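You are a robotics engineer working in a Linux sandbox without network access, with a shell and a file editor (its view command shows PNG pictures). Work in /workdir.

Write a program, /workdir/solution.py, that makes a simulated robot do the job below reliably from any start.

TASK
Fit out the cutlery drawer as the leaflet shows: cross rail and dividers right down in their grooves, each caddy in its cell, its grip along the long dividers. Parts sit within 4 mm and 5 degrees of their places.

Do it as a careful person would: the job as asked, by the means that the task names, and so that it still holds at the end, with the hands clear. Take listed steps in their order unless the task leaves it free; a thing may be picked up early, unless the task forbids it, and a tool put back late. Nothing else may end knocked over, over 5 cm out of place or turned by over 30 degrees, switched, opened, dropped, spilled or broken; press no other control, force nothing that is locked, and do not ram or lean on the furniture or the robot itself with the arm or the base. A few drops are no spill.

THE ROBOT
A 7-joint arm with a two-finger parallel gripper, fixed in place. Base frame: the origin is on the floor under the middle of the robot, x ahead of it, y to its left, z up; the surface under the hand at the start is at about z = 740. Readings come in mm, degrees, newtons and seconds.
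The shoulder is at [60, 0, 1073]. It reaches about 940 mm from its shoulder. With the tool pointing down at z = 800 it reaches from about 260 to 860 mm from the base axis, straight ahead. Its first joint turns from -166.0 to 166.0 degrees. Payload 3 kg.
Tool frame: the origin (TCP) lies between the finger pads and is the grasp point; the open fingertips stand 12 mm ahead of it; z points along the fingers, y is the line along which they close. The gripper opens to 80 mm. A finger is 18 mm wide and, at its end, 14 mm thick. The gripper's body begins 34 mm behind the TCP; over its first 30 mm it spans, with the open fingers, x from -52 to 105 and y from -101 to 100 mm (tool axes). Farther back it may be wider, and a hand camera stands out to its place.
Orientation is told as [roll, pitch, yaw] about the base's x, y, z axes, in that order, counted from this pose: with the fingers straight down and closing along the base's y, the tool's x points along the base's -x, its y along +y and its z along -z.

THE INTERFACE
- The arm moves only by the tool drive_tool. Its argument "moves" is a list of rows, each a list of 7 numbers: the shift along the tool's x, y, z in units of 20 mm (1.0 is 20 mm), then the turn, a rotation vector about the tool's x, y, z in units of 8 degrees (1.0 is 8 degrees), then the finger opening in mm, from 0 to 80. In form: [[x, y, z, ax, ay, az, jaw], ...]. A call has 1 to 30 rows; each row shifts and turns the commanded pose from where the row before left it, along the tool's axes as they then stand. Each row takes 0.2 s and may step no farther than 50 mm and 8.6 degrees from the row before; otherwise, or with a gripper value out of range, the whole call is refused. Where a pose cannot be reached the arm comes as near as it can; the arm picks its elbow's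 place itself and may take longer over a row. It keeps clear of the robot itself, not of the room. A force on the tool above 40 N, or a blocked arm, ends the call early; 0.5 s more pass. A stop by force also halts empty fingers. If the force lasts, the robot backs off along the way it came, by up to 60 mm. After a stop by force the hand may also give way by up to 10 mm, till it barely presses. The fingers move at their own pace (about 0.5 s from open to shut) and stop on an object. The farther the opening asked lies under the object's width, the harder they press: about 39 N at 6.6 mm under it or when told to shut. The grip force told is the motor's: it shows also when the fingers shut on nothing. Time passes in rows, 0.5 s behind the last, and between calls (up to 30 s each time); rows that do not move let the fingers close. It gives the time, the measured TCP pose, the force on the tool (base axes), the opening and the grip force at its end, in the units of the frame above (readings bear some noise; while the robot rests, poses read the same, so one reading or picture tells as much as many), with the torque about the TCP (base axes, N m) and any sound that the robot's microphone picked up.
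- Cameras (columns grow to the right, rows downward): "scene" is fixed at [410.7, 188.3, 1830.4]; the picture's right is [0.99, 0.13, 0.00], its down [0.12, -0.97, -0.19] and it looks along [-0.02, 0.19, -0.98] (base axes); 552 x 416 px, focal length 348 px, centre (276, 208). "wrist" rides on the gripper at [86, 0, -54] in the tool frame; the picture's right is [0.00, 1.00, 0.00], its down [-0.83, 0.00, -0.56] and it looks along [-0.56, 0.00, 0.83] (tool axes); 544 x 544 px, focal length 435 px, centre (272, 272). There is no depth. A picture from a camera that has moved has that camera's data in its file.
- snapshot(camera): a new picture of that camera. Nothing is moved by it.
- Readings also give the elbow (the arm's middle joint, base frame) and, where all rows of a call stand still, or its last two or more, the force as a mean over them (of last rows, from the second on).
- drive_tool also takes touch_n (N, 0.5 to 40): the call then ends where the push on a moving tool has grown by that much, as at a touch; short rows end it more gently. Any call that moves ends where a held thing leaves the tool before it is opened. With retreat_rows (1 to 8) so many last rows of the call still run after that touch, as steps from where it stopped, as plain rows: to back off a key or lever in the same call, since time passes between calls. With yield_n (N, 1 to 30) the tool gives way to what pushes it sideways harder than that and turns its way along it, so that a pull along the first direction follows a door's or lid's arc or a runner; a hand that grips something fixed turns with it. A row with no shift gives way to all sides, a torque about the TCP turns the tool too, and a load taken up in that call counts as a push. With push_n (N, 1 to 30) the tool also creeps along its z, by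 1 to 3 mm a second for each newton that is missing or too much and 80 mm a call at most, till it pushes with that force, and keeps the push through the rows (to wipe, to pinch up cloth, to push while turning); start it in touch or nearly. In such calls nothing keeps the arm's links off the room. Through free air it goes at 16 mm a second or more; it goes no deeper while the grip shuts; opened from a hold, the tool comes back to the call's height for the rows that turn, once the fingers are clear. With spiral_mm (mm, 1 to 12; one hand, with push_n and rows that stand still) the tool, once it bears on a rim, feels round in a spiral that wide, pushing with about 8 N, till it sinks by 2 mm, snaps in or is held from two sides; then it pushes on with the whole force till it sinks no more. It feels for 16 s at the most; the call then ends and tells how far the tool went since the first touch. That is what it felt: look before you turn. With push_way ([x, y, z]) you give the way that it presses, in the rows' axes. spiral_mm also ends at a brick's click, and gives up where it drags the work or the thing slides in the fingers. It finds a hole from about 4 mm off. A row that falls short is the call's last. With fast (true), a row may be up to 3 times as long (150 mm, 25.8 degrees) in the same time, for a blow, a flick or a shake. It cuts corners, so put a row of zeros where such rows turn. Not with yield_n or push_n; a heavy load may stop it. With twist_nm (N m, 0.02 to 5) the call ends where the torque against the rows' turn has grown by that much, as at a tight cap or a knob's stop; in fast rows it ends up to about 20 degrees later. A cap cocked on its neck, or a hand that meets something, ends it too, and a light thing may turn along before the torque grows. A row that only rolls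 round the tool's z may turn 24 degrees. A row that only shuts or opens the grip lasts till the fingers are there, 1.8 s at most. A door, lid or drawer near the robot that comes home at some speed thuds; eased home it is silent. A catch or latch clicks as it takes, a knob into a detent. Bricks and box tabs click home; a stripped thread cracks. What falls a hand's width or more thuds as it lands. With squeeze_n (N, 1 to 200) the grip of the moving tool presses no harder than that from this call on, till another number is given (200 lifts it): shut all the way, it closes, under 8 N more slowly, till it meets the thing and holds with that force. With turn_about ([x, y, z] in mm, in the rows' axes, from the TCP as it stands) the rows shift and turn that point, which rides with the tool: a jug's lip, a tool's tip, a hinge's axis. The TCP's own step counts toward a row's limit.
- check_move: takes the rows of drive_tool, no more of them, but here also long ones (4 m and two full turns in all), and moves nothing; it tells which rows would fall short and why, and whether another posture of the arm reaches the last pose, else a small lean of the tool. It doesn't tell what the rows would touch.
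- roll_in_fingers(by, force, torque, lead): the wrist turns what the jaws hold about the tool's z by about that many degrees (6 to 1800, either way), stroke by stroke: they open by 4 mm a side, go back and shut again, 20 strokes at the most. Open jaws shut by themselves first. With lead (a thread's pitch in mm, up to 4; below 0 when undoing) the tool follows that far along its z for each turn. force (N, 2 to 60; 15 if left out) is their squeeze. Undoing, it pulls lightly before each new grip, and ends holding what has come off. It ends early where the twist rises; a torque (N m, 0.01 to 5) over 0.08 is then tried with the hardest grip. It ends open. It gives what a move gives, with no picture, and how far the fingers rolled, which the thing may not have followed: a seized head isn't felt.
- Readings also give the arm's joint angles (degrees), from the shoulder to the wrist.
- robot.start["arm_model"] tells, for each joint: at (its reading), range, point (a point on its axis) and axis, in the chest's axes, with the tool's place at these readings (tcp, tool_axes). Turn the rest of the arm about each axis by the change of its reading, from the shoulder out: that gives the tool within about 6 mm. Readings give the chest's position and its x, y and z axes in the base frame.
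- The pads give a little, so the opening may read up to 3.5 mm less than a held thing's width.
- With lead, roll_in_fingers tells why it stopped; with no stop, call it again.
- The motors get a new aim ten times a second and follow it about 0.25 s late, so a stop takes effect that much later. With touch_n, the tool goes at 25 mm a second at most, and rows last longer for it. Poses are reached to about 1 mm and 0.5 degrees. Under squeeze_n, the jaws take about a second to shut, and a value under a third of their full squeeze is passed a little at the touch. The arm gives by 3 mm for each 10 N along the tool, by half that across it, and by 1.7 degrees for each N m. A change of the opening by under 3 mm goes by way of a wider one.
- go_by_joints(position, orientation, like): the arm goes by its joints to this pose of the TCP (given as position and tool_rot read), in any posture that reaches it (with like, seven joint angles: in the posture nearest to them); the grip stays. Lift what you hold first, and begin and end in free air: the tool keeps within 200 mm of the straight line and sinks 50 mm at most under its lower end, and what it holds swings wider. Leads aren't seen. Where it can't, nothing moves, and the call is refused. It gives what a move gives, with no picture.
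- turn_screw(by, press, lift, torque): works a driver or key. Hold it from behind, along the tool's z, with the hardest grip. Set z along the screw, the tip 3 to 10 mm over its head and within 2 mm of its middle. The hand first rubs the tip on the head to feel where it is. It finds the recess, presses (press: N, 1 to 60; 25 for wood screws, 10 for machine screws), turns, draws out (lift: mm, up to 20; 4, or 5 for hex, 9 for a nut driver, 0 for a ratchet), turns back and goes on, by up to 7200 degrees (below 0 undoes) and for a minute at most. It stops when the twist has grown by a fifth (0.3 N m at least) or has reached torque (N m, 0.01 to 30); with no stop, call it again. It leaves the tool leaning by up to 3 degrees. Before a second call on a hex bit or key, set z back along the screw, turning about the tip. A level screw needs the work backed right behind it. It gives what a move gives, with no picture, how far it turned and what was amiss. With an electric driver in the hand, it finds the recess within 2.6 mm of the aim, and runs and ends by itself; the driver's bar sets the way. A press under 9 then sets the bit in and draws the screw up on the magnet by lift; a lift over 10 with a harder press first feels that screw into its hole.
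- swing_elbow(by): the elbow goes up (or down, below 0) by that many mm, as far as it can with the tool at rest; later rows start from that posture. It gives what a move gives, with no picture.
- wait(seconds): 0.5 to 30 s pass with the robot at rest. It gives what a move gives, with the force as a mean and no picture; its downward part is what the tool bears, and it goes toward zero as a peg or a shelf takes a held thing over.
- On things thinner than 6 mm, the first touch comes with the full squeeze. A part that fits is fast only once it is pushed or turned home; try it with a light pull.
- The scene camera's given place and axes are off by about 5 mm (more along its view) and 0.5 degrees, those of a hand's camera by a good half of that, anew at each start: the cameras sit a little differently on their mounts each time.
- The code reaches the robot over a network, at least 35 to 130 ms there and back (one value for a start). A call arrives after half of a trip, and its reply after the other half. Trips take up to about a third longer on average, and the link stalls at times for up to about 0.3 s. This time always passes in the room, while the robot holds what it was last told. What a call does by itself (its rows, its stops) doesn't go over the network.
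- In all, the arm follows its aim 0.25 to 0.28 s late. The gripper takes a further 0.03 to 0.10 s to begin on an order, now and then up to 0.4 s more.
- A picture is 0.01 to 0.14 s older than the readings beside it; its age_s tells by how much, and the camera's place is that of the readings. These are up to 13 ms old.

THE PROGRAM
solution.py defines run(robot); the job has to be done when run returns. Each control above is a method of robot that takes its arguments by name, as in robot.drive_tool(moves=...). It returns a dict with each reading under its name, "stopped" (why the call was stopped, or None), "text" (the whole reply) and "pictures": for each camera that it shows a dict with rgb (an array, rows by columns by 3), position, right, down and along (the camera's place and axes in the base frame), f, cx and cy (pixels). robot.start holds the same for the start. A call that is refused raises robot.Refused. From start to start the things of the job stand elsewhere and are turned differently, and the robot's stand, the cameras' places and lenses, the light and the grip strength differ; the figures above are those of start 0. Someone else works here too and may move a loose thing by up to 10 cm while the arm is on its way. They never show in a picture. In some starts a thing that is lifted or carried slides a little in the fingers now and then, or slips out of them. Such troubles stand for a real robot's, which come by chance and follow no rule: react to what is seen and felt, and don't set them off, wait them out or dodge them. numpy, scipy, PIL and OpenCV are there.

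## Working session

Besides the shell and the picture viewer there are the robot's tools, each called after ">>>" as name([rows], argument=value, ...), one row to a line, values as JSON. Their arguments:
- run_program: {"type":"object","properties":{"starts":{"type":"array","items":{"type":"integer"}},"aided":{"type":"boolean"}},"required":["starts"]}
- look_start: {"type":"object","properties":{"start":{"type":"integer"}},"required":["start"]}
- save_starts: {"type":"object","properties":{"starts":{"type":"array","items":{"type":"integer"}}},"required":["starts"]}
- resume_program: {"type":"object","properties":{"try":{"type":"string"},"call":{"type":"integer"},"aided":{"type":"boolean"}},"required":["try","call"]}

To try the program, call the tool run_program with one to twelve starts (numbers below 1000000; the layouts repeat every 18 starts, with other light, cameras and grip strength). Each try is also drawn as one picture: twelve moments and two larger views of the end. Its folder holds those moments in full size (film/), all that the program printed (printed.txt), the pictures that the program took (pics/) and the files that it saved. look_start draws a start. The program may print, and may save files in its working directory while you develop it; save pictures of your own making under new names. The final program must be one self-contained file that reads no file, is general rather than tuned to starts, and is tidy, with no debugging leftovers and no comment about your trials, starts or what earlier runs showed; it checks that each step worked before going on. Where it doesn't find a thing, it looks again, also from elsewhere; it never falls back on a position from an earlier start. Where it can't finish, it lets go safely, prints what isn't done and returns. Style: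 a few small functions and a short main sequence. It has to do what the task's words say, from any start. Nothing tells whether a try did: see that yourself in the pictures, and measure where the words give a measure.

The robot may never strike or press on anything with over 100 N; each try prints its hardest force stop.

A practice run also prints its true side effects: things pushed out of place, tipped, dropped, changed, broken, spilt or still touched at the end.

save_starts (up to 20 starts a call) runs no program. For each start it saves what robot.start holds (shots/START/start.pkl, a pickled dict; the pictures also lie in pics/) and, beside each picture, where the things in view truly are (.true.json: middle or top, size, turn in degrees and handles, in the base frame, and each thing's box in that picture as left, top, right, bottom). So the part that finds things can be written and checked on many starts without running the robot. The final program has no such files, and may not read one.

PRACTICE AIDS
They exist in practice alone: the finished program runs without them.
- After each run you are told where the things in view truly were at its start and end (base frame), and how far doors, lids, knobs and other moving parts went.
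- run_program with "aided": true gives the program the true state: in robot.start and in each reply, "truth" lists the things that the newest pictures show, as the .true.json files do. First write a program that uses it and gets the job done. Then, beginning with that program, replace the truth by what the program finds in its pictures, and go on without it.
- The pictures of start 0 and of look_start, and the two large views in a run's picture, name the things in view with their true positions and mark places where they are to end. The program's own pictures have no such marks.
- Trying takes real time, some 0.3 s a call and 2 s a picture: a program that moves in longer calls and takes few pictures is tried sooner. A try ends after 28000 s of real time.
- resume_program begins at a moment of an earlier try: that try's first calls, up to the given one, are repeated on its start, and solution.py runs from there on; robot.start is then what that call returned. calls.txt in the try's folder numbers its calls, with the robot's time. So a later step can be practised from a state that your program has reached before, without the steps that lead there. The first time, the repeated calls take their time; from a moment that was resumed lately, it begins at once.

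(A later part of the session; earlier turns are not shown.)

```bash
cd /workdir && ls && wc -l src/*.py dev/*.py && cat dev/build.sh dev/trail.py && cat src/a_vision.py
```

```text
dev
pics
runs
shots
solution.py
src
src_v1
start0
tools_view.py
  303 src/a_vision.py
  145 src/b_arm.py
  142 src/c_find.py
   86 src/c_seat.py
   79 src/d_grips.py
  332 src/e_job.py
   14 dev/cases.py
   19 dev/collect.py
   26 dev/common.py
   32 dev/drop.py
   11 dev/dump.py
   21 dev/exp.py
   24 dev/exp2.py
    9 dev/exp3.py
  126 dev/fit0.py
   31 dev/fit1.py
   12 dev/fit2.py
   67 dev/hunt.py
   31 dev/lib.py
   20 dev/m1.py
   16 dev/m2.py
   16 dev/m3.py
    7 dev/m4.py
    9 dev/mont.py
   10 dev/reach.py
   24 dev/surveys.py
   10 dev/t_caddy.py
   15 dev/t_col.py
   23 dev/t_find.py
   15 dev/t_find2.py
   11 dev/t_hand.py
   16 dev/t_hand2.py
   12 dev/t_hunt.py
   14 dev/t_scene.py
   14 dev/t_short.py
   12 dev/t_survey.py
   35 dev/trail.py
 1789 total
cd /workdir; cat src/*.py $(for f in "$@"; do echo dev/$f.py; done) dev/trail.py > solution.py; python3 -c "import solution"; date


import pickle, traceback, builtins
VERBOSE = True
np.set_printoptions(suppress=True, linewidth=200, precision=1)
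_run = run
_lines = []
_log = []
def print(*a):
    _lines.append(' '.join(' '.join(map(str, a)).split()))
def run(robot):
    log = _log; log.clear(); _lines.clear()
    class Rec:
        start = robot.start
        def __getattr__(s, k): return getattr(robot, k)
        def snapshot(s, camera):
            o = robot.snapshot(camera=camera); print('#%d' % len(log))
            pic = dict(o['pictures'][camera]); pic['rgb'] = cv2.imencode('.png', np.asarray(pic['rgb']))[1]
            log.append((camera, pic, _arm[0].width, _arm[0].mount, o.get('truth'))); return o
    _arm = []
    init = Arm.__init__
    def spy(self, r):
        _arm.append(self); init(self, r)
    Arm.__init__ = spy
    try:
        _run(Rec())
    except Trouble:
        pass
    except Exception:
        builtins.print(traceback.format_exc()[-400:])
    finally:
        Arm.__init__ = init
        pickle.dump(log, open('log.pkl', 'wb'))
        open('log.txt', 'w').write('\n'.join(_lines) + '\n')
        builtins.print(sum(l.startswith('seated') for l in _lines), 'seated;', [l[8:70] for l in _lines if l.startswith('TROUBLE')])
"""Fit out the cutlery drawer: cross rail, long dividers, short dividers, caddies.

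Every thing is a set of boxes whose edges are matched against the pictures.
Poses are 4x4 matrices in the base frame; units are mm, degrees and newtons.
"""
import itertools

import cv2
import numpy as np
from scipy import fft
from scipy.spatial.transform import Rotation


# ---------------------------------------------------------------- poses

def pose(xyz=(0, 0, 0), yaw=0, pitch=0, roll=0):
    T = np.eye(4)
    T[:3, :3] = Rotation.from_euler("xyz", [roll, pitch, yaw], degrees=True).as_matrix()
    T[:3, 3] = xyz
    return T


def motion(v):
    """The pose(s) given by a shift and a rotation vector, six numbers each."""
    v = np.asarray(v, float)
    T = np.tile(np.eye(4), v.shape[:-1] + (1, 1))
    T[..., :3, :3] = Rotation.from_rotvec(v[..., 3:], degrees=True).as_matrix()
    T[..., :3, 3] = v[..., :3]
    return T


def offset(A, B):
    """The shift and rotation vector that take pose A to pose B, in A's axes."""
    T = inv(A) @ B
    return np.r_[T[:3, 3], Rotation.from_matrix(T[:3, :3]).as_rotvec(degrees=True)]


def apply(T, points):
    return points @ np.swapaxes(T[..., :3, :3], -1, -2) + T[..., None, :3, 3]


def heading(T):
    return np.degrees(np.arctan2(T[1, 0], T[0, 0]))


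def tilt(T):
    return np.degrees(np.arccos(np.clip(T[..., 2, 2], -1, 1)))


def raised(T, dz):
    return pose((0, 0, dz)) @ T


inv = np.linalg.inv
norm = np.linalg.norm
HALF_TURN = pose(yaw=180)
UPSIDE_DOWN = pose((0, 0, 50), roll=180)


# ---------------------------------------------------------------- shapes

class Shape:
    """Boxes (x0, x1, y0, y1, z0, z1), and points along the edges of their union."""

    def __init__(self, name, boxes, levels=(), ignore=None):
        self.name, self.levels = name, levels
        self.boxes = np.sort(np.array(boxes, float).reshape(-1, 3, 2)).transpose(0, 2, 1)
        self.low, self.high = self.boxes[:, 0].min(0), self.boxes[:, 1].max(0)
        samples = []
        for (lo, hi), axis, i, j in itertools.product(self.boxes, range(3), (0, 1), (0, 1)):
            count = max(3, int((hi - lo)[axis] / 3))
            for t in (np.arange(count) + 0.5) / count:
                samples.append([lo + (hi - lo) * np.roll([t, i, j], axis), np.eye(3)[axis]])
        points, along = np.array(samples).transpose(1, 0, 2)
        filled = sum(self.contains(points + i * np.roll(along, 1, 1) + j * np.roll(along, 2, 1))
                     for i in (-0.05, 0.05) for j in (-0.05, 0.05))
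        keep = (filled % 2 == 1) & ~(ignore(*points.T) if ignore else np.False_)
        self.points, self.along = points[keep], along[keep]
        self.centre, self.radius = (self.low + self.high) / 2, norm(self.high - self.low) / 2
        self.whole = Shape(name, boxes, levels) if ignore else self

    def contains(self, points):
        p = points[:, None]
        return ((p > self.boxes[:, 0]) & (p < self.boxes[:, 1])).all(2).any(1)

    def hides(self, points, eye):
        """Which points are hidden from the eye by this shape, all in the shape's frame."""
        ray = (eye - points) / norm(eye - points, axis=1)[:, None] + 1e-9
        t = (self.boxes[None] - points[:, None, None]) / ray[:, None, None]
        return (t.max(2).min(2) - t.min(2).max(2).clip(0) > 0.3).any(1)


PITCH, RAIL_Y, SHORT_Y, CELL_Y = 66, 68, -40, 103     # the drawer's grid; its front is at -y
FLOOR, RIM, PANEL, BOARD = 8.5, 61.8, 84.5, 9         # heights over the table


def spans(end, gaps):
    """The stretches of -end..end that are left between 9 mm gaps."""
    return np.r_[-end, np.add.outer(gaps, [-4.5, 4.5]).ravel(), end].reshape(-1, 2)


def drawer_boxes():
    boxes = [(-140, 140, -146, 146, 0, FLOOR), (-147, 147, -164, -146, 0, PANEL)]
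    for s in (-1, 1):
        boxes += [(132 * s, 140 * s, -146, 146, FLOOR, RIM), (-140, 140, 138 * s, 146 * s, FLOOR, RIM)]
        boxes += [(*x, 134.2 * s, 139 * s, FLOOR, RIM) for x in spans(132, [-PITCH, 0, PITCH])]
        boxes += [(128.2 * s, 133 * s, *y, FLOOR, RIM) for y in spans(138, [SHORT_Y, RAIL_Y])]
    return boxes


# A part's x runs along its length (a caddy's: along its grip); its origin is the middle of its foot.
DRAWER = Shape("drawer", drawer_boxes(), (RIM, PANEL, FLOOR), lambda x, y, z: z < 3)
RAIL = Shape("cross rail", [(-131.2, 131.2, -4, 4, 0, 24.7)]
             + [(*x, -4, 4, 24.7, 50) for x in spans(131.2, [-PITCH, 0, PITCH])], (50,),
             lambda x, y, z: z < 17)
LONG = Shape("long divider", [(-137.2, 137.2, -2, 2, 25.5, 50), (-137.2, SHORT_Y - 4.5, -4, 4, 0, 50),
                              (SHORT_Y - 4.5, SHORT_Y + 4.5, -2, 2, 0, 50),
                              (SHORT_Y + 4.5, RAIL_Y - 4.7, -4, 4, 0, 50),
                              (RAIL_Y - 4.7, RAIL_Y + 4.7, -4, 4, 25.5, 50),
                              (RAIL_Y + 4.7, 137.2, -4, 4, 0, 50)], (50,), lambda x, y, z: z < 17)
SHORT = Shape("short divider", [(-30.2, 30.2, -4, 4, 0, 50)], (50,), lambda x, y, z: z < 17)
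CADDY = Shape("caddy", [(-27.4, 27.4, -25.4, 25.4, 2, 8), (-26, 26, -2, 2, 8, 52)]
              + [(-29.4, 29.4, 25.4 * s, 27.4 * s, 20, 34) for s in (-1, 1)]
              + [(27.4 * s, 29.4 * s, -27.4, 27.4, 20, 34) for s in (-1, 1)]
              + [(26 * s, 27.4 * s, -25.4, 25.4, 8, 20) for s in (-1, 1)]
              + [(-27.4, 27.4, 24 * s, 25.4 * s, 8, 20) for s in (-1, 1)], (34, 52),
              lambda x, y, z: (z > 2) & (z < 22) | (abs(x) > 22) & (abs(y) > 20))


class Thing:
    def __init__(self, shape, T, colour=None):
        self.shape, self.T, self.colour = shape, T, colour

    def middle(self):
        return apply(self.T, self.shape.centre[None])[0]

    def lowest(self):
        return apply(self.T, self.shape.whole.points)[:, 2].min()

    def touches(self, other):
        return norm(self.middle() - other.middle()) < self.shape.radius + other.shape.radius and any(
            a.shape.contains(apply(inv(a.T) @ b.T, b.shape.whole.points)).any() for a, b in ((self, other), (other, self)))


# ---------------------------------------------------------------- pictures

def edge_field(image):
    """Edge strength (0 to 1) with the doubled angle of the edge's normal, as complex numbers."""
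    gx, gy = (cv2.Sobel(image, cv2.CV_32F, *d, scale=1 / 8) for d in ((1, 0), (0, 1)))
    field = ((gx + 1j * gy) ** 2).sum(2)
    return field / (abs(field) + 0.15 ** 2)


def blurred(field, sigma):
    return cv2.GaussianBlur(field.real.copy(), (0, 0), sigma) + 1j * cv2.GaussianBlur(field.imag.copy(), (0, 0), sigma)


def sample(image, uv):
    uv = (uv - 0.5).astype(np.float32)
    return cv2.remap(image, uv[..., 0], uv[..., 1], cv2.INTER_CUBIC, borderMode=cv2.BORDER_REPLICATE)


class View:
    """A picture, its camera, the camera's error on its mount, and what rides in front of it."""

    def __init__(self, picture, mount=np.eye(4), riders=()):
        self.rgb = np.asarray(picture["rgb"], np.float32)
        self.image = cv2.GaussianBlur(np.sqrt(self.rgb * (100 / self.rgb.mean()) + 4), (0, 0), 0.7)
        self.f, self.centre = picture["f"], np.array([picture["cx"], picture["cy"]])
        self.stated = pose(picture["position"])
        self.stated[:3, :3] = Rotation.from_matrix(
            np.array([picture["right"], picture["down"], picture["along"]]).T).as_matrix()
        self.T, self.riders = self.stated @ mount, list(riders)
        self.field = edge_field(self.image)
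        self.redness = 2 * np.log(self.image[..., 0] / self.image[..., 1])

    def project(self, points, camera=None):
        p = apply(inv(self.T if camera is None else camera), points)
        return p[..., :2] / p[..., 2:].clip(1) * self.f + self.centre

    def pixels(self, points):
        """Rows and columns of points; -1 or the picture's size for those outside it."""
        u, v = np.moveaxis(np.floor(self.project(points)).astype(int).clip(-1, self.rgb.shape[1::-1]), -1, 0)
        return v, u

    def sees(self, points, things=()):
        uv = self.project(points)
        seen = ((uv > 5) & (uv < np.array(self.rgb.shape[1::-1]) - 5)).all(1)
        for thing in [*self.riders, *things]:
            local = apply(inv(thing.T), np.vstack([points[seen], self.T[:3, 3]]))
            seen[seen] = ~thing.shape.hides(local[:-1], local[-1])
        return seen

    def edges_of(self, thing, others=()):
        """The thing's edge points that are in plain view, and a second point 1 mm along each edge."""
        a, b = thing.shape.points, thing.shape.points + thing.shape.along
        length = norm(self.project(apply(thing.T, b)) - self.project(apply(thing.T, a)), axis=1)
        scale = self.f / norm(apply(thing.T, a) - self.T[:3, 3], axis=1)
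        seen = self.sees(apply(thing.T, a), [thing, *others]) & (length > 0.25 * scale)
        return a[seen], b[seen]

    def trace(self, thing, others, reach):
        """Seeks the picture's edges within reach pixels of the thing's: points, pixels, normals, weights."""
        a, b = self.edges_of(thing, others)
        if not len(a):
            return a, np.zeros((0, 2)), np.zeros((0, 2)), np.zeros(0)
        uv = self.project(apply(thing.T, a))
        along = self.project(apply(thing.T, b)) - uv
        along /= norm(along, axis=1)[:, None]
        normal = along[:, ::-1] * [-1, 1]
        steps = np.arange(-reach - 1, reach + 1.1, 0.5)
        line = uv[:, None] + steps[:, None] * normal[:, None]
        profile = sum(sample(self.image, line + k * along[:, None]) for k in (-1.5, 0, 1.5)) / 3
        slope = norm(profile[:, 2:] - profile[:, :-2], axis=2)
        before, here, after, steps = slope[:, :-2], slope[:, 1:-1], slope[:, 2:], steps[2:-2]
        peaks = here * (here > before) * (here >= after) * (here > 0.12)
        best = np.arange(len(a)), (peaks * np.exp(-(steps / reach) ** 2)).argmax(1)
        shift = steps[best[1]] + ((after - before) / (8 * here - 4 * before - 4 * after).clip(1e-6))[best].clip(-1, 1)
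        return a, uv + shift[:, None] * normal, normal, (peaks[best] / 0.5).clip(0, 1)


# ---------------------------------------------------------------- matching

def scan(views, shape, foot, centre, radius, cell=1.5, count=6):
    """The likeliest level poses of a shape that stands at height foot within radius of centre."""
    size = fft.next_fast_len(int(2 * (radius + norm(shape.high[:2])) / cell))
    axis = (np.arange(size) - size // 2) * cell
    xy = np.stack(np.meshgrid(axis, axis), -1)
    layers = []
    for level in shape.levels:
        plane = np.dstack([xy + centre[:2], np.full((size, size), foot + level)])
        field, shown = 0, 0
        for view in views:
            seen = view.sees(plane[::4, ::4].reshape(-1, 3)).reshape(plane[::4, ::4].shape[:2])
            seen = seen.repeat(4, 0).repeat(4, 1)[:size, :size]
            field, shown = field + seen * edge_field(sample(view.image, view.project(plane))), shown + seen
        on_level = (abs(shape.points[:, 2] - level) < 0.1) & (shape.along[:, 2] == 0)
        layers.append((fft.fft2((field / shown.clip(1)).astype(np.complex64)),
                       shape.points[on_level, :2] @ [1, 1j], shape.along[on_level, :2] @ [1j, -1]))
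    best, best_yaw = np.zeros((size, size)), np.zeros((size, size))
    for yaw in np.arange(0, 360 if shape is DRAWER else 180, min(5, np.degrees(1.5 * cell / shape.high[0]))):
        turn, spectrum = np.exp(1j * np.radians(yaw)), 0
        for field, points, normals in layers:
            template, at = np.zeros((size, size), np.complex64), np.round(points * turn / cell)
            np.add.at(template, (at.imag.astype(int), at.real.astype(int)), (normals * turn) ** 2)
            spectrum = spectrum + field * fft.fft2(template).conj()
        score = fft.ifft2(spectrum).real
        best_yaw[score > best] = yaw
        best = np.maximum(best, score)
    peak = (best == cv2.dilate(best, np.ones((7, 7)))) & (best > 0) & (norm(xy, axis=2) < radius)
    order = np.argsort(-best[peak])[:count]
    return [pose((*(p + centre[:2]), foot), yaw) for p, yaw in zip(xy[peak][order], best_yaw[peak][order])]


def wander(views, thing, spread, others=(), blurs=(4, 3, 2, 1.5, 1, 1)):
    """Random search for a better pose, within about spread (mm, degrees) of the thing's."""
    rng, spread = np.random.default_rng(0), np.array(spread, float)
    pivot = pose((0, 0, thing.shape.levels[0]))
    for blur in blurs:
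        steps = rng.normal(size=(500, 6)) * spread
        steps[0] = 0
        poses, score = thing.T @ pivot @ motion(steps) @ inv(pivot), np.zeros(len(steps))
        for view in views:
            a, b = view.edges_of(thing, others)
            a, b = a[::len(a) // 150 + 1], b[::len(a) // 150 + 1]
            uv = view.project(apply(poses, a))
            along = (view.project(apply(poses, b)) - uv) @ [1, 1j]
            u, v = (uv.astype(int).clip(0, np.array(view.rgb.shape[1::-1]) - 1)).transpose(2, 0, 1)
            score -= (blurred(view.field, blur)[v, u] * np.exp(-2j * np.angle(along))).real.sum(1)
        order = np.argsort(-score)
        thing.T, spread = poses[order[0]], 0.4 * spread + 0.4 * steps[order[:15]].std(0)


def fit(views, thing, spread, others=(), reaches=(4, 3, 2, 2), mount_spread=None):
    """Least-squares fit of the thing's pose, and with mount_spread also of the camera's mount.

    Returns the share of the thing's visible edges that the pictures bear out.
    """
    start = thing.T
    spread = np.r_[spread, mount_spread or [1e-6] * 6]
    free = np.flatnonzero(spread > 1e-5)
    for reach in reaches:
        traces = [view.trace(thing, others, reach) for view in views]
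        weight = np.concatenate([trace[3] for trace in traces])
        if len(weight) < 12:
            return 0

        def misses(x):
            T, shift = thing.T @ motion(x[:6]), motion(x[6:])
            return np.concatenate([((view.project(apply(T, points), view.T @ shift) - uv) * normal).sum(1)
                                   for view, (points, uv, normal, _) in zip(views, traces)])

        x, miss = np.zeros(12), misses(np.zeros(12))
        J = np.array([(misses(0.01 * np.eye(12)[k]) - miss) / 0.01 for k in free]).T
        drift = np.r_[offset(start, thing.T), offset(views[0].stated, views[0].T)][free]
        for _ in range(6):
            w = weight / (1 + ((miss + J @ x[free]) / (reach / 4)) ** 2)
            x[free] = -np.linalg.solve(J.T * w @ J + np.diag(spread[free] ** -2.0),
                                       J.T * w @ miss + drift / spread[free] ** 2)
        thing.T = thing.T @ motion(x[:6])
        for view in views:
            view.T = view.T @ motion(x[6:])
    return np.mean((abs(miss + J @ x[free]) < 0.9) * np.sqrt(weight))
```

```bash
cd /workdir && cat src/b_arm.py src/c_find.py
```

```text
# ---------------------------------------------------------------- the arm
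# The hand's frame lies at the TCP and stands upright when the fingers point down:
# the wrist camera sits at its -x and looks towards its +x.

SHOULDER = np.array([60, 0, 1073])
TOOL_AXES = np.array([-1, 1, -1, -1, 1, -1])
CAMERA = pose((-86.4, 0, 54.4), yaw=90, roll=145.84)
FINGER = Shape("finger", [(-11, 11, -1, 20, -13, 10), (-13, 13, 2, 32, 10, 45)])


class Trouble(Exception):
    """A step did not work."""


def bearing(point):
    return np.degrees(np.arctan2(point[1] - SHOULDER[1], point[0] - SHOULDER[0]))


def lean(H):
    """The rotation vector by which a hand pose leans from the upright."""
    return np.degrees(np.array([-H[1, 2], H[0, 2], 0]) / np.sinc(tilt(H) / 180))


def twist(H):
    """How far a hand pose is turned about its own axis from the middle of the wrist's range."""
    return (heading(motion([0, 0, 0, *-lean(H)]) @ H) - bearing(H[:3, 3]) + 135) % 360 - 180


def reachable(H):
    up = H[:3, 2]
    arm = H[:3, 3] + 207 * up - SHOULDER
    return 240 < np.hypot(arm @ up, norm(np.cross(arm, up)) - 88) < 706 and abs(twist(H)) < 156


def between(A, B, step, turn=8.3):
    """Hand poses on the way from A to B, at most step mm and turn degrees apart."""
    a, b = (np.r_[H[:3, 3], lean(H), twist(H) + bearing(H[:3, 3]) + 45] for H in (A, B))
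    count = int(max(norm((b - a)[:3]) / step, (norm((b - a)[3:6]) + abs(b - a)[6]) / turn)) + 1
    return [motion(v[:6]) @ pose(yaw=v[6]) for v in np.linspace(a, b, count + 1)[1:]]


def fingers(H, jaw, shape=FINGER):
    return [Thing(shape, H @ pose(yaw=turn) @ pose((0, jaw / 2, 0))) for turn in (0, 180)]


class Arm:
    """Hand poses are told as the wrist camera has them; the pose readings are put right to match."""

    def __init__(self, robot):
        self.robot, self.jaw, self.mount, self.gaps = robot, 80, np.eye(4), [np.zeros(6)]
        self.note(robot.start)
        self.aim = self.H

    def note(self, reading):
        self.told = pose(reading["position"], *reading["tool_rot"][::-1])
        gap = np.median(self.gaps, 0)
        self.H = pose(self.told[:3, 3]) @ motion(gap) @ pose(-self.told[:3, 3]) @ self.told
        self.wrench = np.array([reading.get("mean force", reading["ft_force"]), reading["wrist_torque"]])
        self.width, self.stopped = reading["gripper_width"], reading["stopped"]

    def rows(self, path, rest=0):
        rows = [offset(a, b) * TOOL_AXES / [20, 20, 20, 8, 8, 8] for a, b in zip([self.aim, *path], path)]
        return [[*map(float, row), float(self.jaw)] for row in rows + [np.zeros(6)] * rest]

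    def can_follow(self, poses):
        path = [H for A, B in zip([self.aim, *poses], poses) for H in between(A, B, 400, 40)]
        return "would fall short" not in self.robot.check_move(moves=self.rows(path[:30]))

    def drive(self, path, rest=2, **options):
        """Leads the aim through a list of hand poses and rests; False if the robot stopped early."""
        rows = self.rows(path, rest)
        for first in range(0, len(rows), 30):
            self.note(self.robot.drive_tool(moves=rows[first:first + 30], **options))
            if self.stopped:
                self.aim = self.H
                return False
        self.aim = [self.aim, *path][-1]
        return True

    def move(self, H, step=45, **options):
        self.aim = self.H
        return self.drive(between(self.H, H, step), **options)

    def go(self, H, exact=False, step=45):
        """Moves through free air."""
        for _ in range(4):
            if not self.move(H, step):
                raise Trouble(f"the arm was stopped: {self.stopped}")
            miss = offset(self.H, H)
            if norm(miss[:3]) < (0.9 if exact else 8) and norm(miss[3:]) < (0.45 if exact else 3):
                return
        if norm(miss[:3]) > 8 or norm(miss[3:]) > 3:
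            raise Trouble("the arm can't reach its aim")

    def set_jaw(self, jaw):
        self.jaw = jaw
        self.drive([], rest=3)

    def snap(self):
        view = View(self.robot.snapshot(camera="wrist")["pictures"]["wrist"], self.mount)
        view.hand = view.stated @ inv(CAMERA)
        view.riders = fingers(view.hand, self.width)
        self.gaps.append(offset(pose(self.told[:3, 3]), view.hand @ inv(self.told) @ pose(self.told[:3, 3])))
        return view

    def look(self, point, distance, turn, slope):
        """A picture of a point from that far, heading turn degrees off the arm's own way and slope degrees down."""
        for share in np.linspace(1, 0, 11):
            aim = pose(point, bearing(point) + turn * share, pitch=slope * share + 35 * (1 - share) - 55.8)
            H = aim @ pose(-distance * CAMERA[:3, 2] - CAMERA[:3, 3])
            if reachable(H):
                break
        self.go(H)
        return self.snap()


# ---------------------------------------------------------------- finding things

def find_drawer(arm, placed=()):
    """Finds the drawer and, from the same pictures, how the wrist camera sits on its mount."""
    scene = View(arm.robot.snapshot(camera="scene")["pictures"]["scene"])
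    for guess in scan([scene], DRAWER, 740, SHOULDER, 900, cell=4, count=4):
        middle = guess[:3, 3] + [0, 0, RIM / 2]
        views = [arm.look(middle, 400, 0, 85)]
        found = []
        for turn in (np.eye(4), HALF_TURN):
            drawer = Thing(DRAWER, guess @ turn)
            wander(views, drawer, [10, 10, 4, 0, 0, 1.5], blurs=(8, 6, 4, 3, 2, 1.5))
            inside = [Thing(part.shape, drawer.T @ part.T) for part in placed]
            found.append((fit(views, drawer, [5, 5, 5, 0, 0, 2], inside), drawer, inside))
        quality, drawer, inside = max(found, key=lambda option: option[0])
        print('drawer', [round(float(f[0]), 2) for f in found])
        if quality < 0.55:
            continue
        views += [arm.look(middle, *spot) for spot in ((330, -80, 65), (330, 0, 58), (330, 90, 60), (360, 175, 70))]
        quality = fit(views, drawer, [9, 9, 9, 0, 0, 3], inside, reaches=(12, 8, 6, 4, 3, 2, 2),
                      mount_spread=[3, 3, 3, 0.3, 0.3, 0.3])
        if quality > 0.55:
            drawer.redness = redness(views, drawer)
            arm.mount = inv(views[0].stated) @ views[0].T
            print('drawer', quality, drawer.T[:3, 3], heading(drawer.T), 'mount', offset(np.eye(4), arm.mount))
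            return drawer
    raise Trouble("the drawer isn't found")


def redness(views, thing, others=()):
    """How much more red than green a thing is, by the middle of what is in view of it."""
    shape = thing.shape
    core = shape.centre + (shape.points - shape.centre) * (0.95 if shape is DRAWER else 0.8)
    core = apply(thing.T, core[shape.points[:, 2] == RIM] if shape is DRAWER else core)
    values = np.concatenate([view.redness[view.pixels(core[view.sees(core, others)])] for view in views])
    return np.median(values) if len(values) else 0


def over_drawer(drawer, point, margin):
    x, y, _ = apply(inv(drawer.T), point[None])[0]
    return abs(x) < 140 + margin and -164 - margin < y < 146 + margin


class Search:
    """Looks for parts of one shape in pictures of one spot, apart from the things that are known."""

    def __init__(self, views, shape, spot, known):
        self.views, self.shape, self.spot, self.known = views, shape, spot, list(known)
        self.drawer, self.table = known[0], known[0].T[2, 3]
        self.chance = np.random.default_rng(0)
        self.probe = self.chance.permutation(len(shape.whole.points))[:60]
        tints = [view.redness - self.drawer.redness for view in views]
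        self.colours = [np.pad(np.clip(-1 - tint / 0.06 if shape is CADDY else 1 + tint / 0.12, 0, 1), (0, 1)) for tint in tints]

    def edge_maps(self, reach):
        """For each view and each of 12 directions, how strong an unexplained edge lies within reach pixels."""
        disc = cv2.getStructuringElement(cv2.MORPH_ELLIPSE, (2 * reach + 1,) * 2)
        maps = []
        for view in self.views:
            explained = np.zeros(view.field.shape, np.uint8)
            for thing in self.known:
                points, _ = view.edges_of(Thing(thing.shape.whole, thing.T), self.known)
                explained[view.pixels(apply(thing.T, points))] = 1
            field = blurred(view.field * (1 - cv2.dilate(explained, np.ones((5, 5)))), 1)
            layers = (abs(field) * np.cos(np.angle(-field) / 2 - k * np.pi / 12) ** 16 for k in range(12))
            maps.append(np.array([np.pad(cv2.blur(cv2.dilate(layer, disc), (reach, reach)), (0, 1)) for layer in layers]))
        return maps

    def support(self, maps, a, b):
        """How well each view bears out edges at points a that run towards points b."""
        turns = (np.round(np.angle((view.project(b) - view.project(a)) @ [1, 1j]) * 12 / np.pi) for view in self.views)
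        return np.array([layers[(turn.astype(int) % 12, *view.pixels(a))].mean(-1)
                         for view, layers, turn in zip(self.views, maps, turns)])

    def rate(self, maps, poses):
        """How well poses of the shape agree with the edges and colours in the pictures."""
        points, along, centre = self.shape.whole.points[self.probe], self.shape.whole.along[self.probe], self.shape.centre
        core = apply(poses, centre + 0.8 * (points - centre))
        colour = np.mean([colours[view.pixels(core)].mean(-1) for view, colours in zip(self.views, self.colours)], 0)
        return colour * self.support(maps, apply(poses, points), apply(poses, points + along)).mean(0)

    def lines(self):
        """The straight edges in space on which the views agree best, as pairs of ends."""
        heights = self.table + np.array([(h, h + d) for h in range(0, 120, 2) for d in range(-72, 73, 3)])
        maps, found, least = self.edge_maps(1), [], 20 + self.shape.radius / 5
        for view, colours in zip(self.views, self.colours):
            grey = cv2.normalize(view.image.sum(2), None, 0, 255, cv2.NORM_MINMAX, cv2.CV_8U)
            for ends in cv2.createLineSegmentDetector(quant=1).detect(grey)[0].reshape(-1, 2, 2) + 0.5:
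                u, v = ends.mean(0).astype(int)
                rays = np.c_[(ends - view.centre) / view.f, [1, 1]] @ view.T[:3, :3].T
                a, b = (view.T[:3, 3] + rays[k] * (heights[:, [k]] - view.T[2, 3]) / rays[k, 2] for k in (0, 1))
                length = norm(b - a, axis=1)
                slope = abs(b - a)[:, 2] / length
                keep = (length > least) & (slope < 0.35) & (norm((a + b) / 2 - self.spot, axis=1) < 260)
                if keep.any() and colours[max(v - 3, 0):v + 4, max(u - 3, 0):u + 4].max() > 0.7:
                    points = np.linspace(a[keep], b[keep], 10, axis=1)
                    score = self.support(maps, points, points + (b - a)[keep, None] / 100).mean(0) - 0.3 * slope[keep]
                    best = score.argmax()
                    found.append((score[best] * min(length[keep][best], 3 * least) ** 0.5, points[best, [0, -1]]))
        return [ends for _, ends in sorted(found, key=lambda line: -line[0])[:90]]

    def laid_along(self, maps, a, b, count=1500):
        """The best pose of those that lay some edge of the shape along the line from a to b."""
        shape, run = self.shape.whole, (b - a) / norm(b - a)
        pick = self.chance.integers(len(shape.points), size=count)
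        x = shape.along[pick] * self.chance.choice([-1, 1], (count, 1))
        own = np.tile(np.eye(4), (count, 1, 1))
        own[:, :3] = np.stack([x, np.roll(x, 1, 1), abs(np.roll(x, 2, 1)), shape.points[pick]], 2)
        line = pose((a + b) / 2, np.degrees(np.arctan2(run[1], run[0])), -np.degrees(np.arcsin(run[2])))
        poses = line @ motion(np.outer(self.chance.uniform(-180, 180, count), np.eye(6)[3])) @ inv(own)
        foot = apply(poses, shape.points[self.probe])[..., 2].min(1) - self.table
        return poses[(self.rate(maps, poses) * (foot > -5) * (foot < 90)).argmax()]

    def study(self, T, standing):
        """The part that best explains the pictures near pose T, with how well it does so."""
        shape, size = self.shape, self.shape.high[0]
        if not standing:
            spread, hold = [3, 2, 2, 6, 100 / size, 100 / size], [9, 9, 9, 20, 9, 9]
        elif shape is CADDY:
            spread, hold = [2, 2, 4, 6, 6, 3], [5, 5, 5, 8, 8, 5]
        else:
            spread, hold = [4, 1.5, 1, 0, 0, 30 / size], [5, 5, 2, 0.3, 0.3, 2]
        turns = [np.eye(4), pose(yaw=90)] if shape is CADDY else [np.eye(4)] if shape is SHORT else [
            turn @ flip for turn in (np.eye(4), HALF_TURN) for flip in [np.eye(4), UPSIDE_DOWN][:1 if standing else 2]]
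        found = []
        for kind, turn in itertools.product([shape] if size < 50 else [RAIL, LONG], turns):
            part = Thing(kind if standing else kind.whole, T @ turn)
            wander(self.views, part, spread, self.known, blurs=(2.5, 2, 1.5, 1, 1))
            part.quality, part.shape = fit(self.views, part, hold, self.known, reaches=(3, 2, 2)), kind
            found.append(part)
        part = max(found, key=lambda part: part.quality)
        tint = redness(self.views, part, self.known) - self.drawer.redness
        part.colour = "green" if tint < -0.4 else "white" if tint < -0.08 else "wood"
        part.tint, part.all = tint, [round(float(p.quality), 2) for p in found]
        return part

    def best_of(self, poses, standing):
        """The parts that turn out to be at some of the guessed poses."""
        found = []
        while len(poses):
            rating = self.rate(self.edge_maps(3), poses)
            tries = []
            for T in poses[np.argsort(-rating)]:
                if len(tries) < 4 and not any(norm(offset(T, other)) < 12 for other in tries):
                    tries.append(T)
            parts = [self.study(T, standing) for T in tries]
            for part in parts:
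                part.rating = self.rate(self.edge_maps(1), part.T[None])[0]
            part = max(parts, key=lambda part: part.quality * part.rating)
            DEBUG.append(parts)
            if part.quality < (0.5 if self.shape is CADDY else 0.62) or part.rating < 0.2:
                break
            found.append(part)
            self.known.append(part)
            poses = poses[norm(apply(poses, part.shape.centre[None])[:, 0] - part.middle(), axis=1) > 15]
        return found

    def standing(self):
        """The parts that stand on the table or on a board."""
        poses = scan(self.views, self.shape, self.table + (6 if self.shape is CADDY else BOARD), self.spot, 280, count=300)
        return self.best_of(np.array([T for T in poses if not over_drawer(self.drawer, T[:3, 3], 8)]), True)

    def lying(self):
        """The parts that lie anyhow."""
        maps = self.edge_maps(3)
        return self.best_of(np.array([self.laid_along(maps, *ends) for ends in self.lines()]), False)


DEBUG = []
```

```bash
cd /workdir && cat src/c_seat.py src/d_grips.py
```

```text
# ---------------------------------------------------------------- putting a part in by feel

class Seating:
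    """Lowers a held part into its home. Places and loads are told for the two ends of its foot."""

    def __init__(self, arm, shape, home, grip):
        self.arm, self.shape, self.home, self.grip, self.half = arm, shape, home, grip, shape.high[0]
        self.rim = 50 if shape is SHORT else RIM - FLOOR
        self.margin = 2 + self.half / 70
        self.want, self.trim = np.array([[0, 0, self.rim + self.margin + 2]] * 2), np.zeros((2, 3))

    def hand(self):
        a, b = self.want + self.trim
        _, yaw, rise = np.degrees((b - a) / (2 * self.half))
        return self.home @ pose((a + b) / 2, yaw, -rise) @ inv(self.grip)

    def step(self):
        """Goes to the wanted place, feels the loads, and gives way to those from the side."""
        arm, corners = self.arm, np.array([[-self.half, 0, 0], [self.half, 0, 0]])
        arm.drive([self.hand()], rest=4, touch_n=20)
        T = inv(self.home) @ arm.H @ self.grip
        self.at = apply(T, corners) - corners
        force, torque = (arm.wrench - self.free) @ self.home[:3, :3]
        torque = 1000 * torque + np.cross(apply(inv(self.home), arm.H[None, :3, 3])[0] - T[:3, 3], force)
        self.load = force / 2 + np.outer([-1, 1], [0, torque[2], -torque[1]]) / (2 * max(self.half, 100))
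        self.side = np.c_[[force[0]] * 2, self.load[:, 1]] * [abs(force[0]) > 1.5, abs(self.load[:, 1]).max() > 0.9]
        if VERBOSE:
            print('     want', self.want.ravel(), 'at', self.at.ravel(), 'load', self.load.ravel(), arm.stopped or '')
        miss = self.want - self.at
        miss[:, 0] = miss[:, 0].mean()
        self.want[:, :2] += (self.side * [0.15, 0.3]).clip(-0.7, 0.7)
        if not self.side.any() and self.load[:, 2].sum() < 1:
            self.trim += 0.6 * miss * (abs(miss).max(0) > [0.55, 0.55, 1])

    def sink(self, ends, depth, edges=()):
        """Lowers the given ends to a height; False where they meet something before."""
        for _ in range(40):
            height = self.want[ends, 2].max()
            below = max((edge + self.margin for edge in edges if edge - self.margin - 2 < height), default=height)
            if norm(self.side) < 3:
                self.want[ends, 2] = max(depth, height - np.clip(height - below, 1.5, 8))
            self.step()
            if self.load[ends, 2].max() > 0.9 + 0.5 * norm(self.side) + 0.9 * (self.half < 50):
                return False
            if self.at[ends, 2].max() < depth + 1.5:
                return True
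        return False

    def work_in(self, ends, depth, edges=()):
        """Lowers the given ends; where they meet an edge, lifts them and tries a little beside."""
        start = self.want.copy()
        away = (0 in ends) - (1 in ends)
        for count, (along, across) in enumerate(TRIALS):
            if self.sink(ends, depth, edges) or self.at[:, 2].max() < 10:
                print('   ', ends, 'in after', count)
                return
            if away:
                depth = min(depth, self.at[ends[0], 2] - self.margin)
            self.want[ends, 2] += 3.5
            self.step()
            self.want[:, 0] = start[:, 0] + along if not away else np.clip(self.want[:, 0] + 0.5 * away, -2.5, 2.5)
            self.want[ends, 1] = start[ends, 1] + across
            self.step()
        raise Trouble(f"the {self.shape.name} won't go in")

    def run(self):
        self.arm.go(self.hand())
        self.arm.drive([], rest=6)
        self.free = self.arm.wrench
        self.step()
        self.step()
        if self.shape is not CADDY:
            for end, away in ((0, 0.7), (1, -0.3)):
                self.want[:, 0] = away * self.half / 100
                self.work_in([end], self.rim - self.margin - 1.5)
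        self.want[:, 0] = self.want[:, 0] / 2
        self.work_in([0, 1], -6, {LONG: [24.7, 0], CADDY: [self.rim, 50, 0]}.get(self.shape, [0]))
        self.want[:, 2] -= 1.5
        self.step()
        print('    seated', self.at.ravel(), self.load.ravel())


TRIALS = [(along, across * size) for size in (0.7, 1.2, 1.8)
          for along, across in ((0, 1), (0, -1), (size, 0), (-size, 0), (size, -1), (-size, 1))]


# ---------------------------------------------------------------- ways to hold a part

HAND = Shape("hand", [(-53, 53, -102, 102, 33, 100), (-107, -53, -32, 32, 33, 90), (-55, 55, -55, 55, 100, 260)])
FINGERTIP = Shape("fingertip", [(-9, 9, 0, 15, -12, 8), (-10, 10, 4, 22, 8, 33)])
LANDMARKS = {RAIL: [-131, -PITCH, 0, PITCH, 131], LONG: [-137, SHORT_Y, 137], SHORT: [-30, 30], CADDY: [-26, 26]}


def clear(H, things):
    return not any(Thing(HAND, H).touches(thing) for thing in things)


def top_grips(shape):
    """Grips from above, fit for putting a part in, with a landmark in view: (cost, the part's pose in the hand)."""
    depth = {SHORT: 6, CADDY: 7}.get(shape, 9)
    for turn, along, pitch in itertools.product((0, 180), range(-100, 101, 4), range(-20, 21, 4)):
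        marks = (np.array(LANDMARKS[shape]) - along) * np.cos(np.radians(turn))
        if abs(along) < shape.high[0] - 27 and abs(marks).min() > 15 and ((-70 < marks) & (marks < -20)).any():
            yield abs(along) / 5 + abs(pitch), inv(pose((along, 0, shape.high[2] - depth), turn, pitch))


def pinches(shape):
    """Where the fingers can close on a part: (a frame with y along their closing, the width there)."""
    if shape is CADDY:
        for at in (-16, 0, 16):
            yield from ((pose((at, 0, 44)), 4), (pose((at, 0, 25)), 55), (pose((0, at, 25), 90), 59))
        return
    for at in np.linspace(-1, 1, 3 if shape is SHORT else 9) * (shape.high[0] - 14):
        yield from ((pose((at, 0, z)), 8) for z in (12, 38))
        yield from ((pose((at, y, 25), roll=90), 50) for y in (-2, 2))
    if shape is SHORT:
        yield from ((pose((0, y, z), 90), 60.5) for y in (-2, 2) for z in (8, 25, 42))


def any_grips(part):
    """All grips on a part as it lies: (cost, the hand's pose, the part's pose in the closed hand, the width)."""
    for (frame, width), turn, pitch, back in itertools.product(pinches(part.shape), (0, 180), range(0, 360, 10), (0, 10)):
        held = frame @ pose(yaw=turn, pitch=pitch) @ pose((0, 0, back))
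        for roll in (0, -16, 16, -32, 32) if width < 5 else [0]:
            H = part.T @ held @ pose(roll=roll)
            if tilt(H) < 95:
                yield tilt(H) + abs(roll) + back + norm(frame[:3, 3] - part.shape.centre) / 3, H, inv(held), width


def upright_stands(shape):
    """Poses in the drawer's frame where a part can stand to be gripped anew: on the front panel."""
    if shape in (RAIL, LONG):
        return [pose((0, -154, PANEL), yaw) for yaw in (0, 180)]
    flips = [np.eye(4), UPSIDE_DOWN][:1 if shape is CADDY else 2]
    return [pose((x, -154, PANEL), yaw) @ flip for x in (0, -110, 110) for yaw in range(0, 360, 30) for flip in flips]


def halfway_stands(shape):
    """Where a part can rest between two quarter turns: a long one on end in the drawer, against a side wall."""
    x, y, _ = shape.high
    if shape in (RAIL, LONG):
        return [pose((116.5 * side, -89, FLOOR), pitch=5 * side) @ pose(yaw=yaw, pitch=90 * end) @ pose((-x * end, 0, -25))
                for side in (-1, 1) for yaw in (-90, 90) for end in (-1, 1)]
    return [pose((0, -154, PANEL + half), yaw, roll=90) @ pose((0, 0, -20), turn) for yaw in (-90, 90)
            for turn, half in ((0, y), (90, x), (180, y), (270, x)) if shape is CADDY]


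def marks(view, shape, grip):
    """How many pixels the cross edges on a held part's top lie off their places."""
    part = Thing(shape, view.hand @ grip)
    points, uv, normal, weight = view.trace(part, (), 8)
    miss = ((view.project(apply(part.T, points)) - uv) * normal).sum(1)
    return {tuple(point): miss for point, miss, normal, weight in zip(points, miss, normal, weight)
            if abs(normal[1]) > 0.95 and point[2] == shape.high[2] and weight > 0.3}


def in_hand(view, shape, grip):
    """The held part's pose in the hand as a picture shows it."""
    part = Thing(shape, view.hand @ grip)
    wander([view], part, [2, 0.3, 2, 0, 2, 0], blurs=(6, 4, 3, 2))
    quality = fit([view], part, [3, 1, 3, 0, 3, 0], reaches=(8, 5, 4, 3))
    print('  in hand', round(quality, 2), offset(grip, inv(view.hand) @ part.T))
    return inv(view.hand) @ part.T
```

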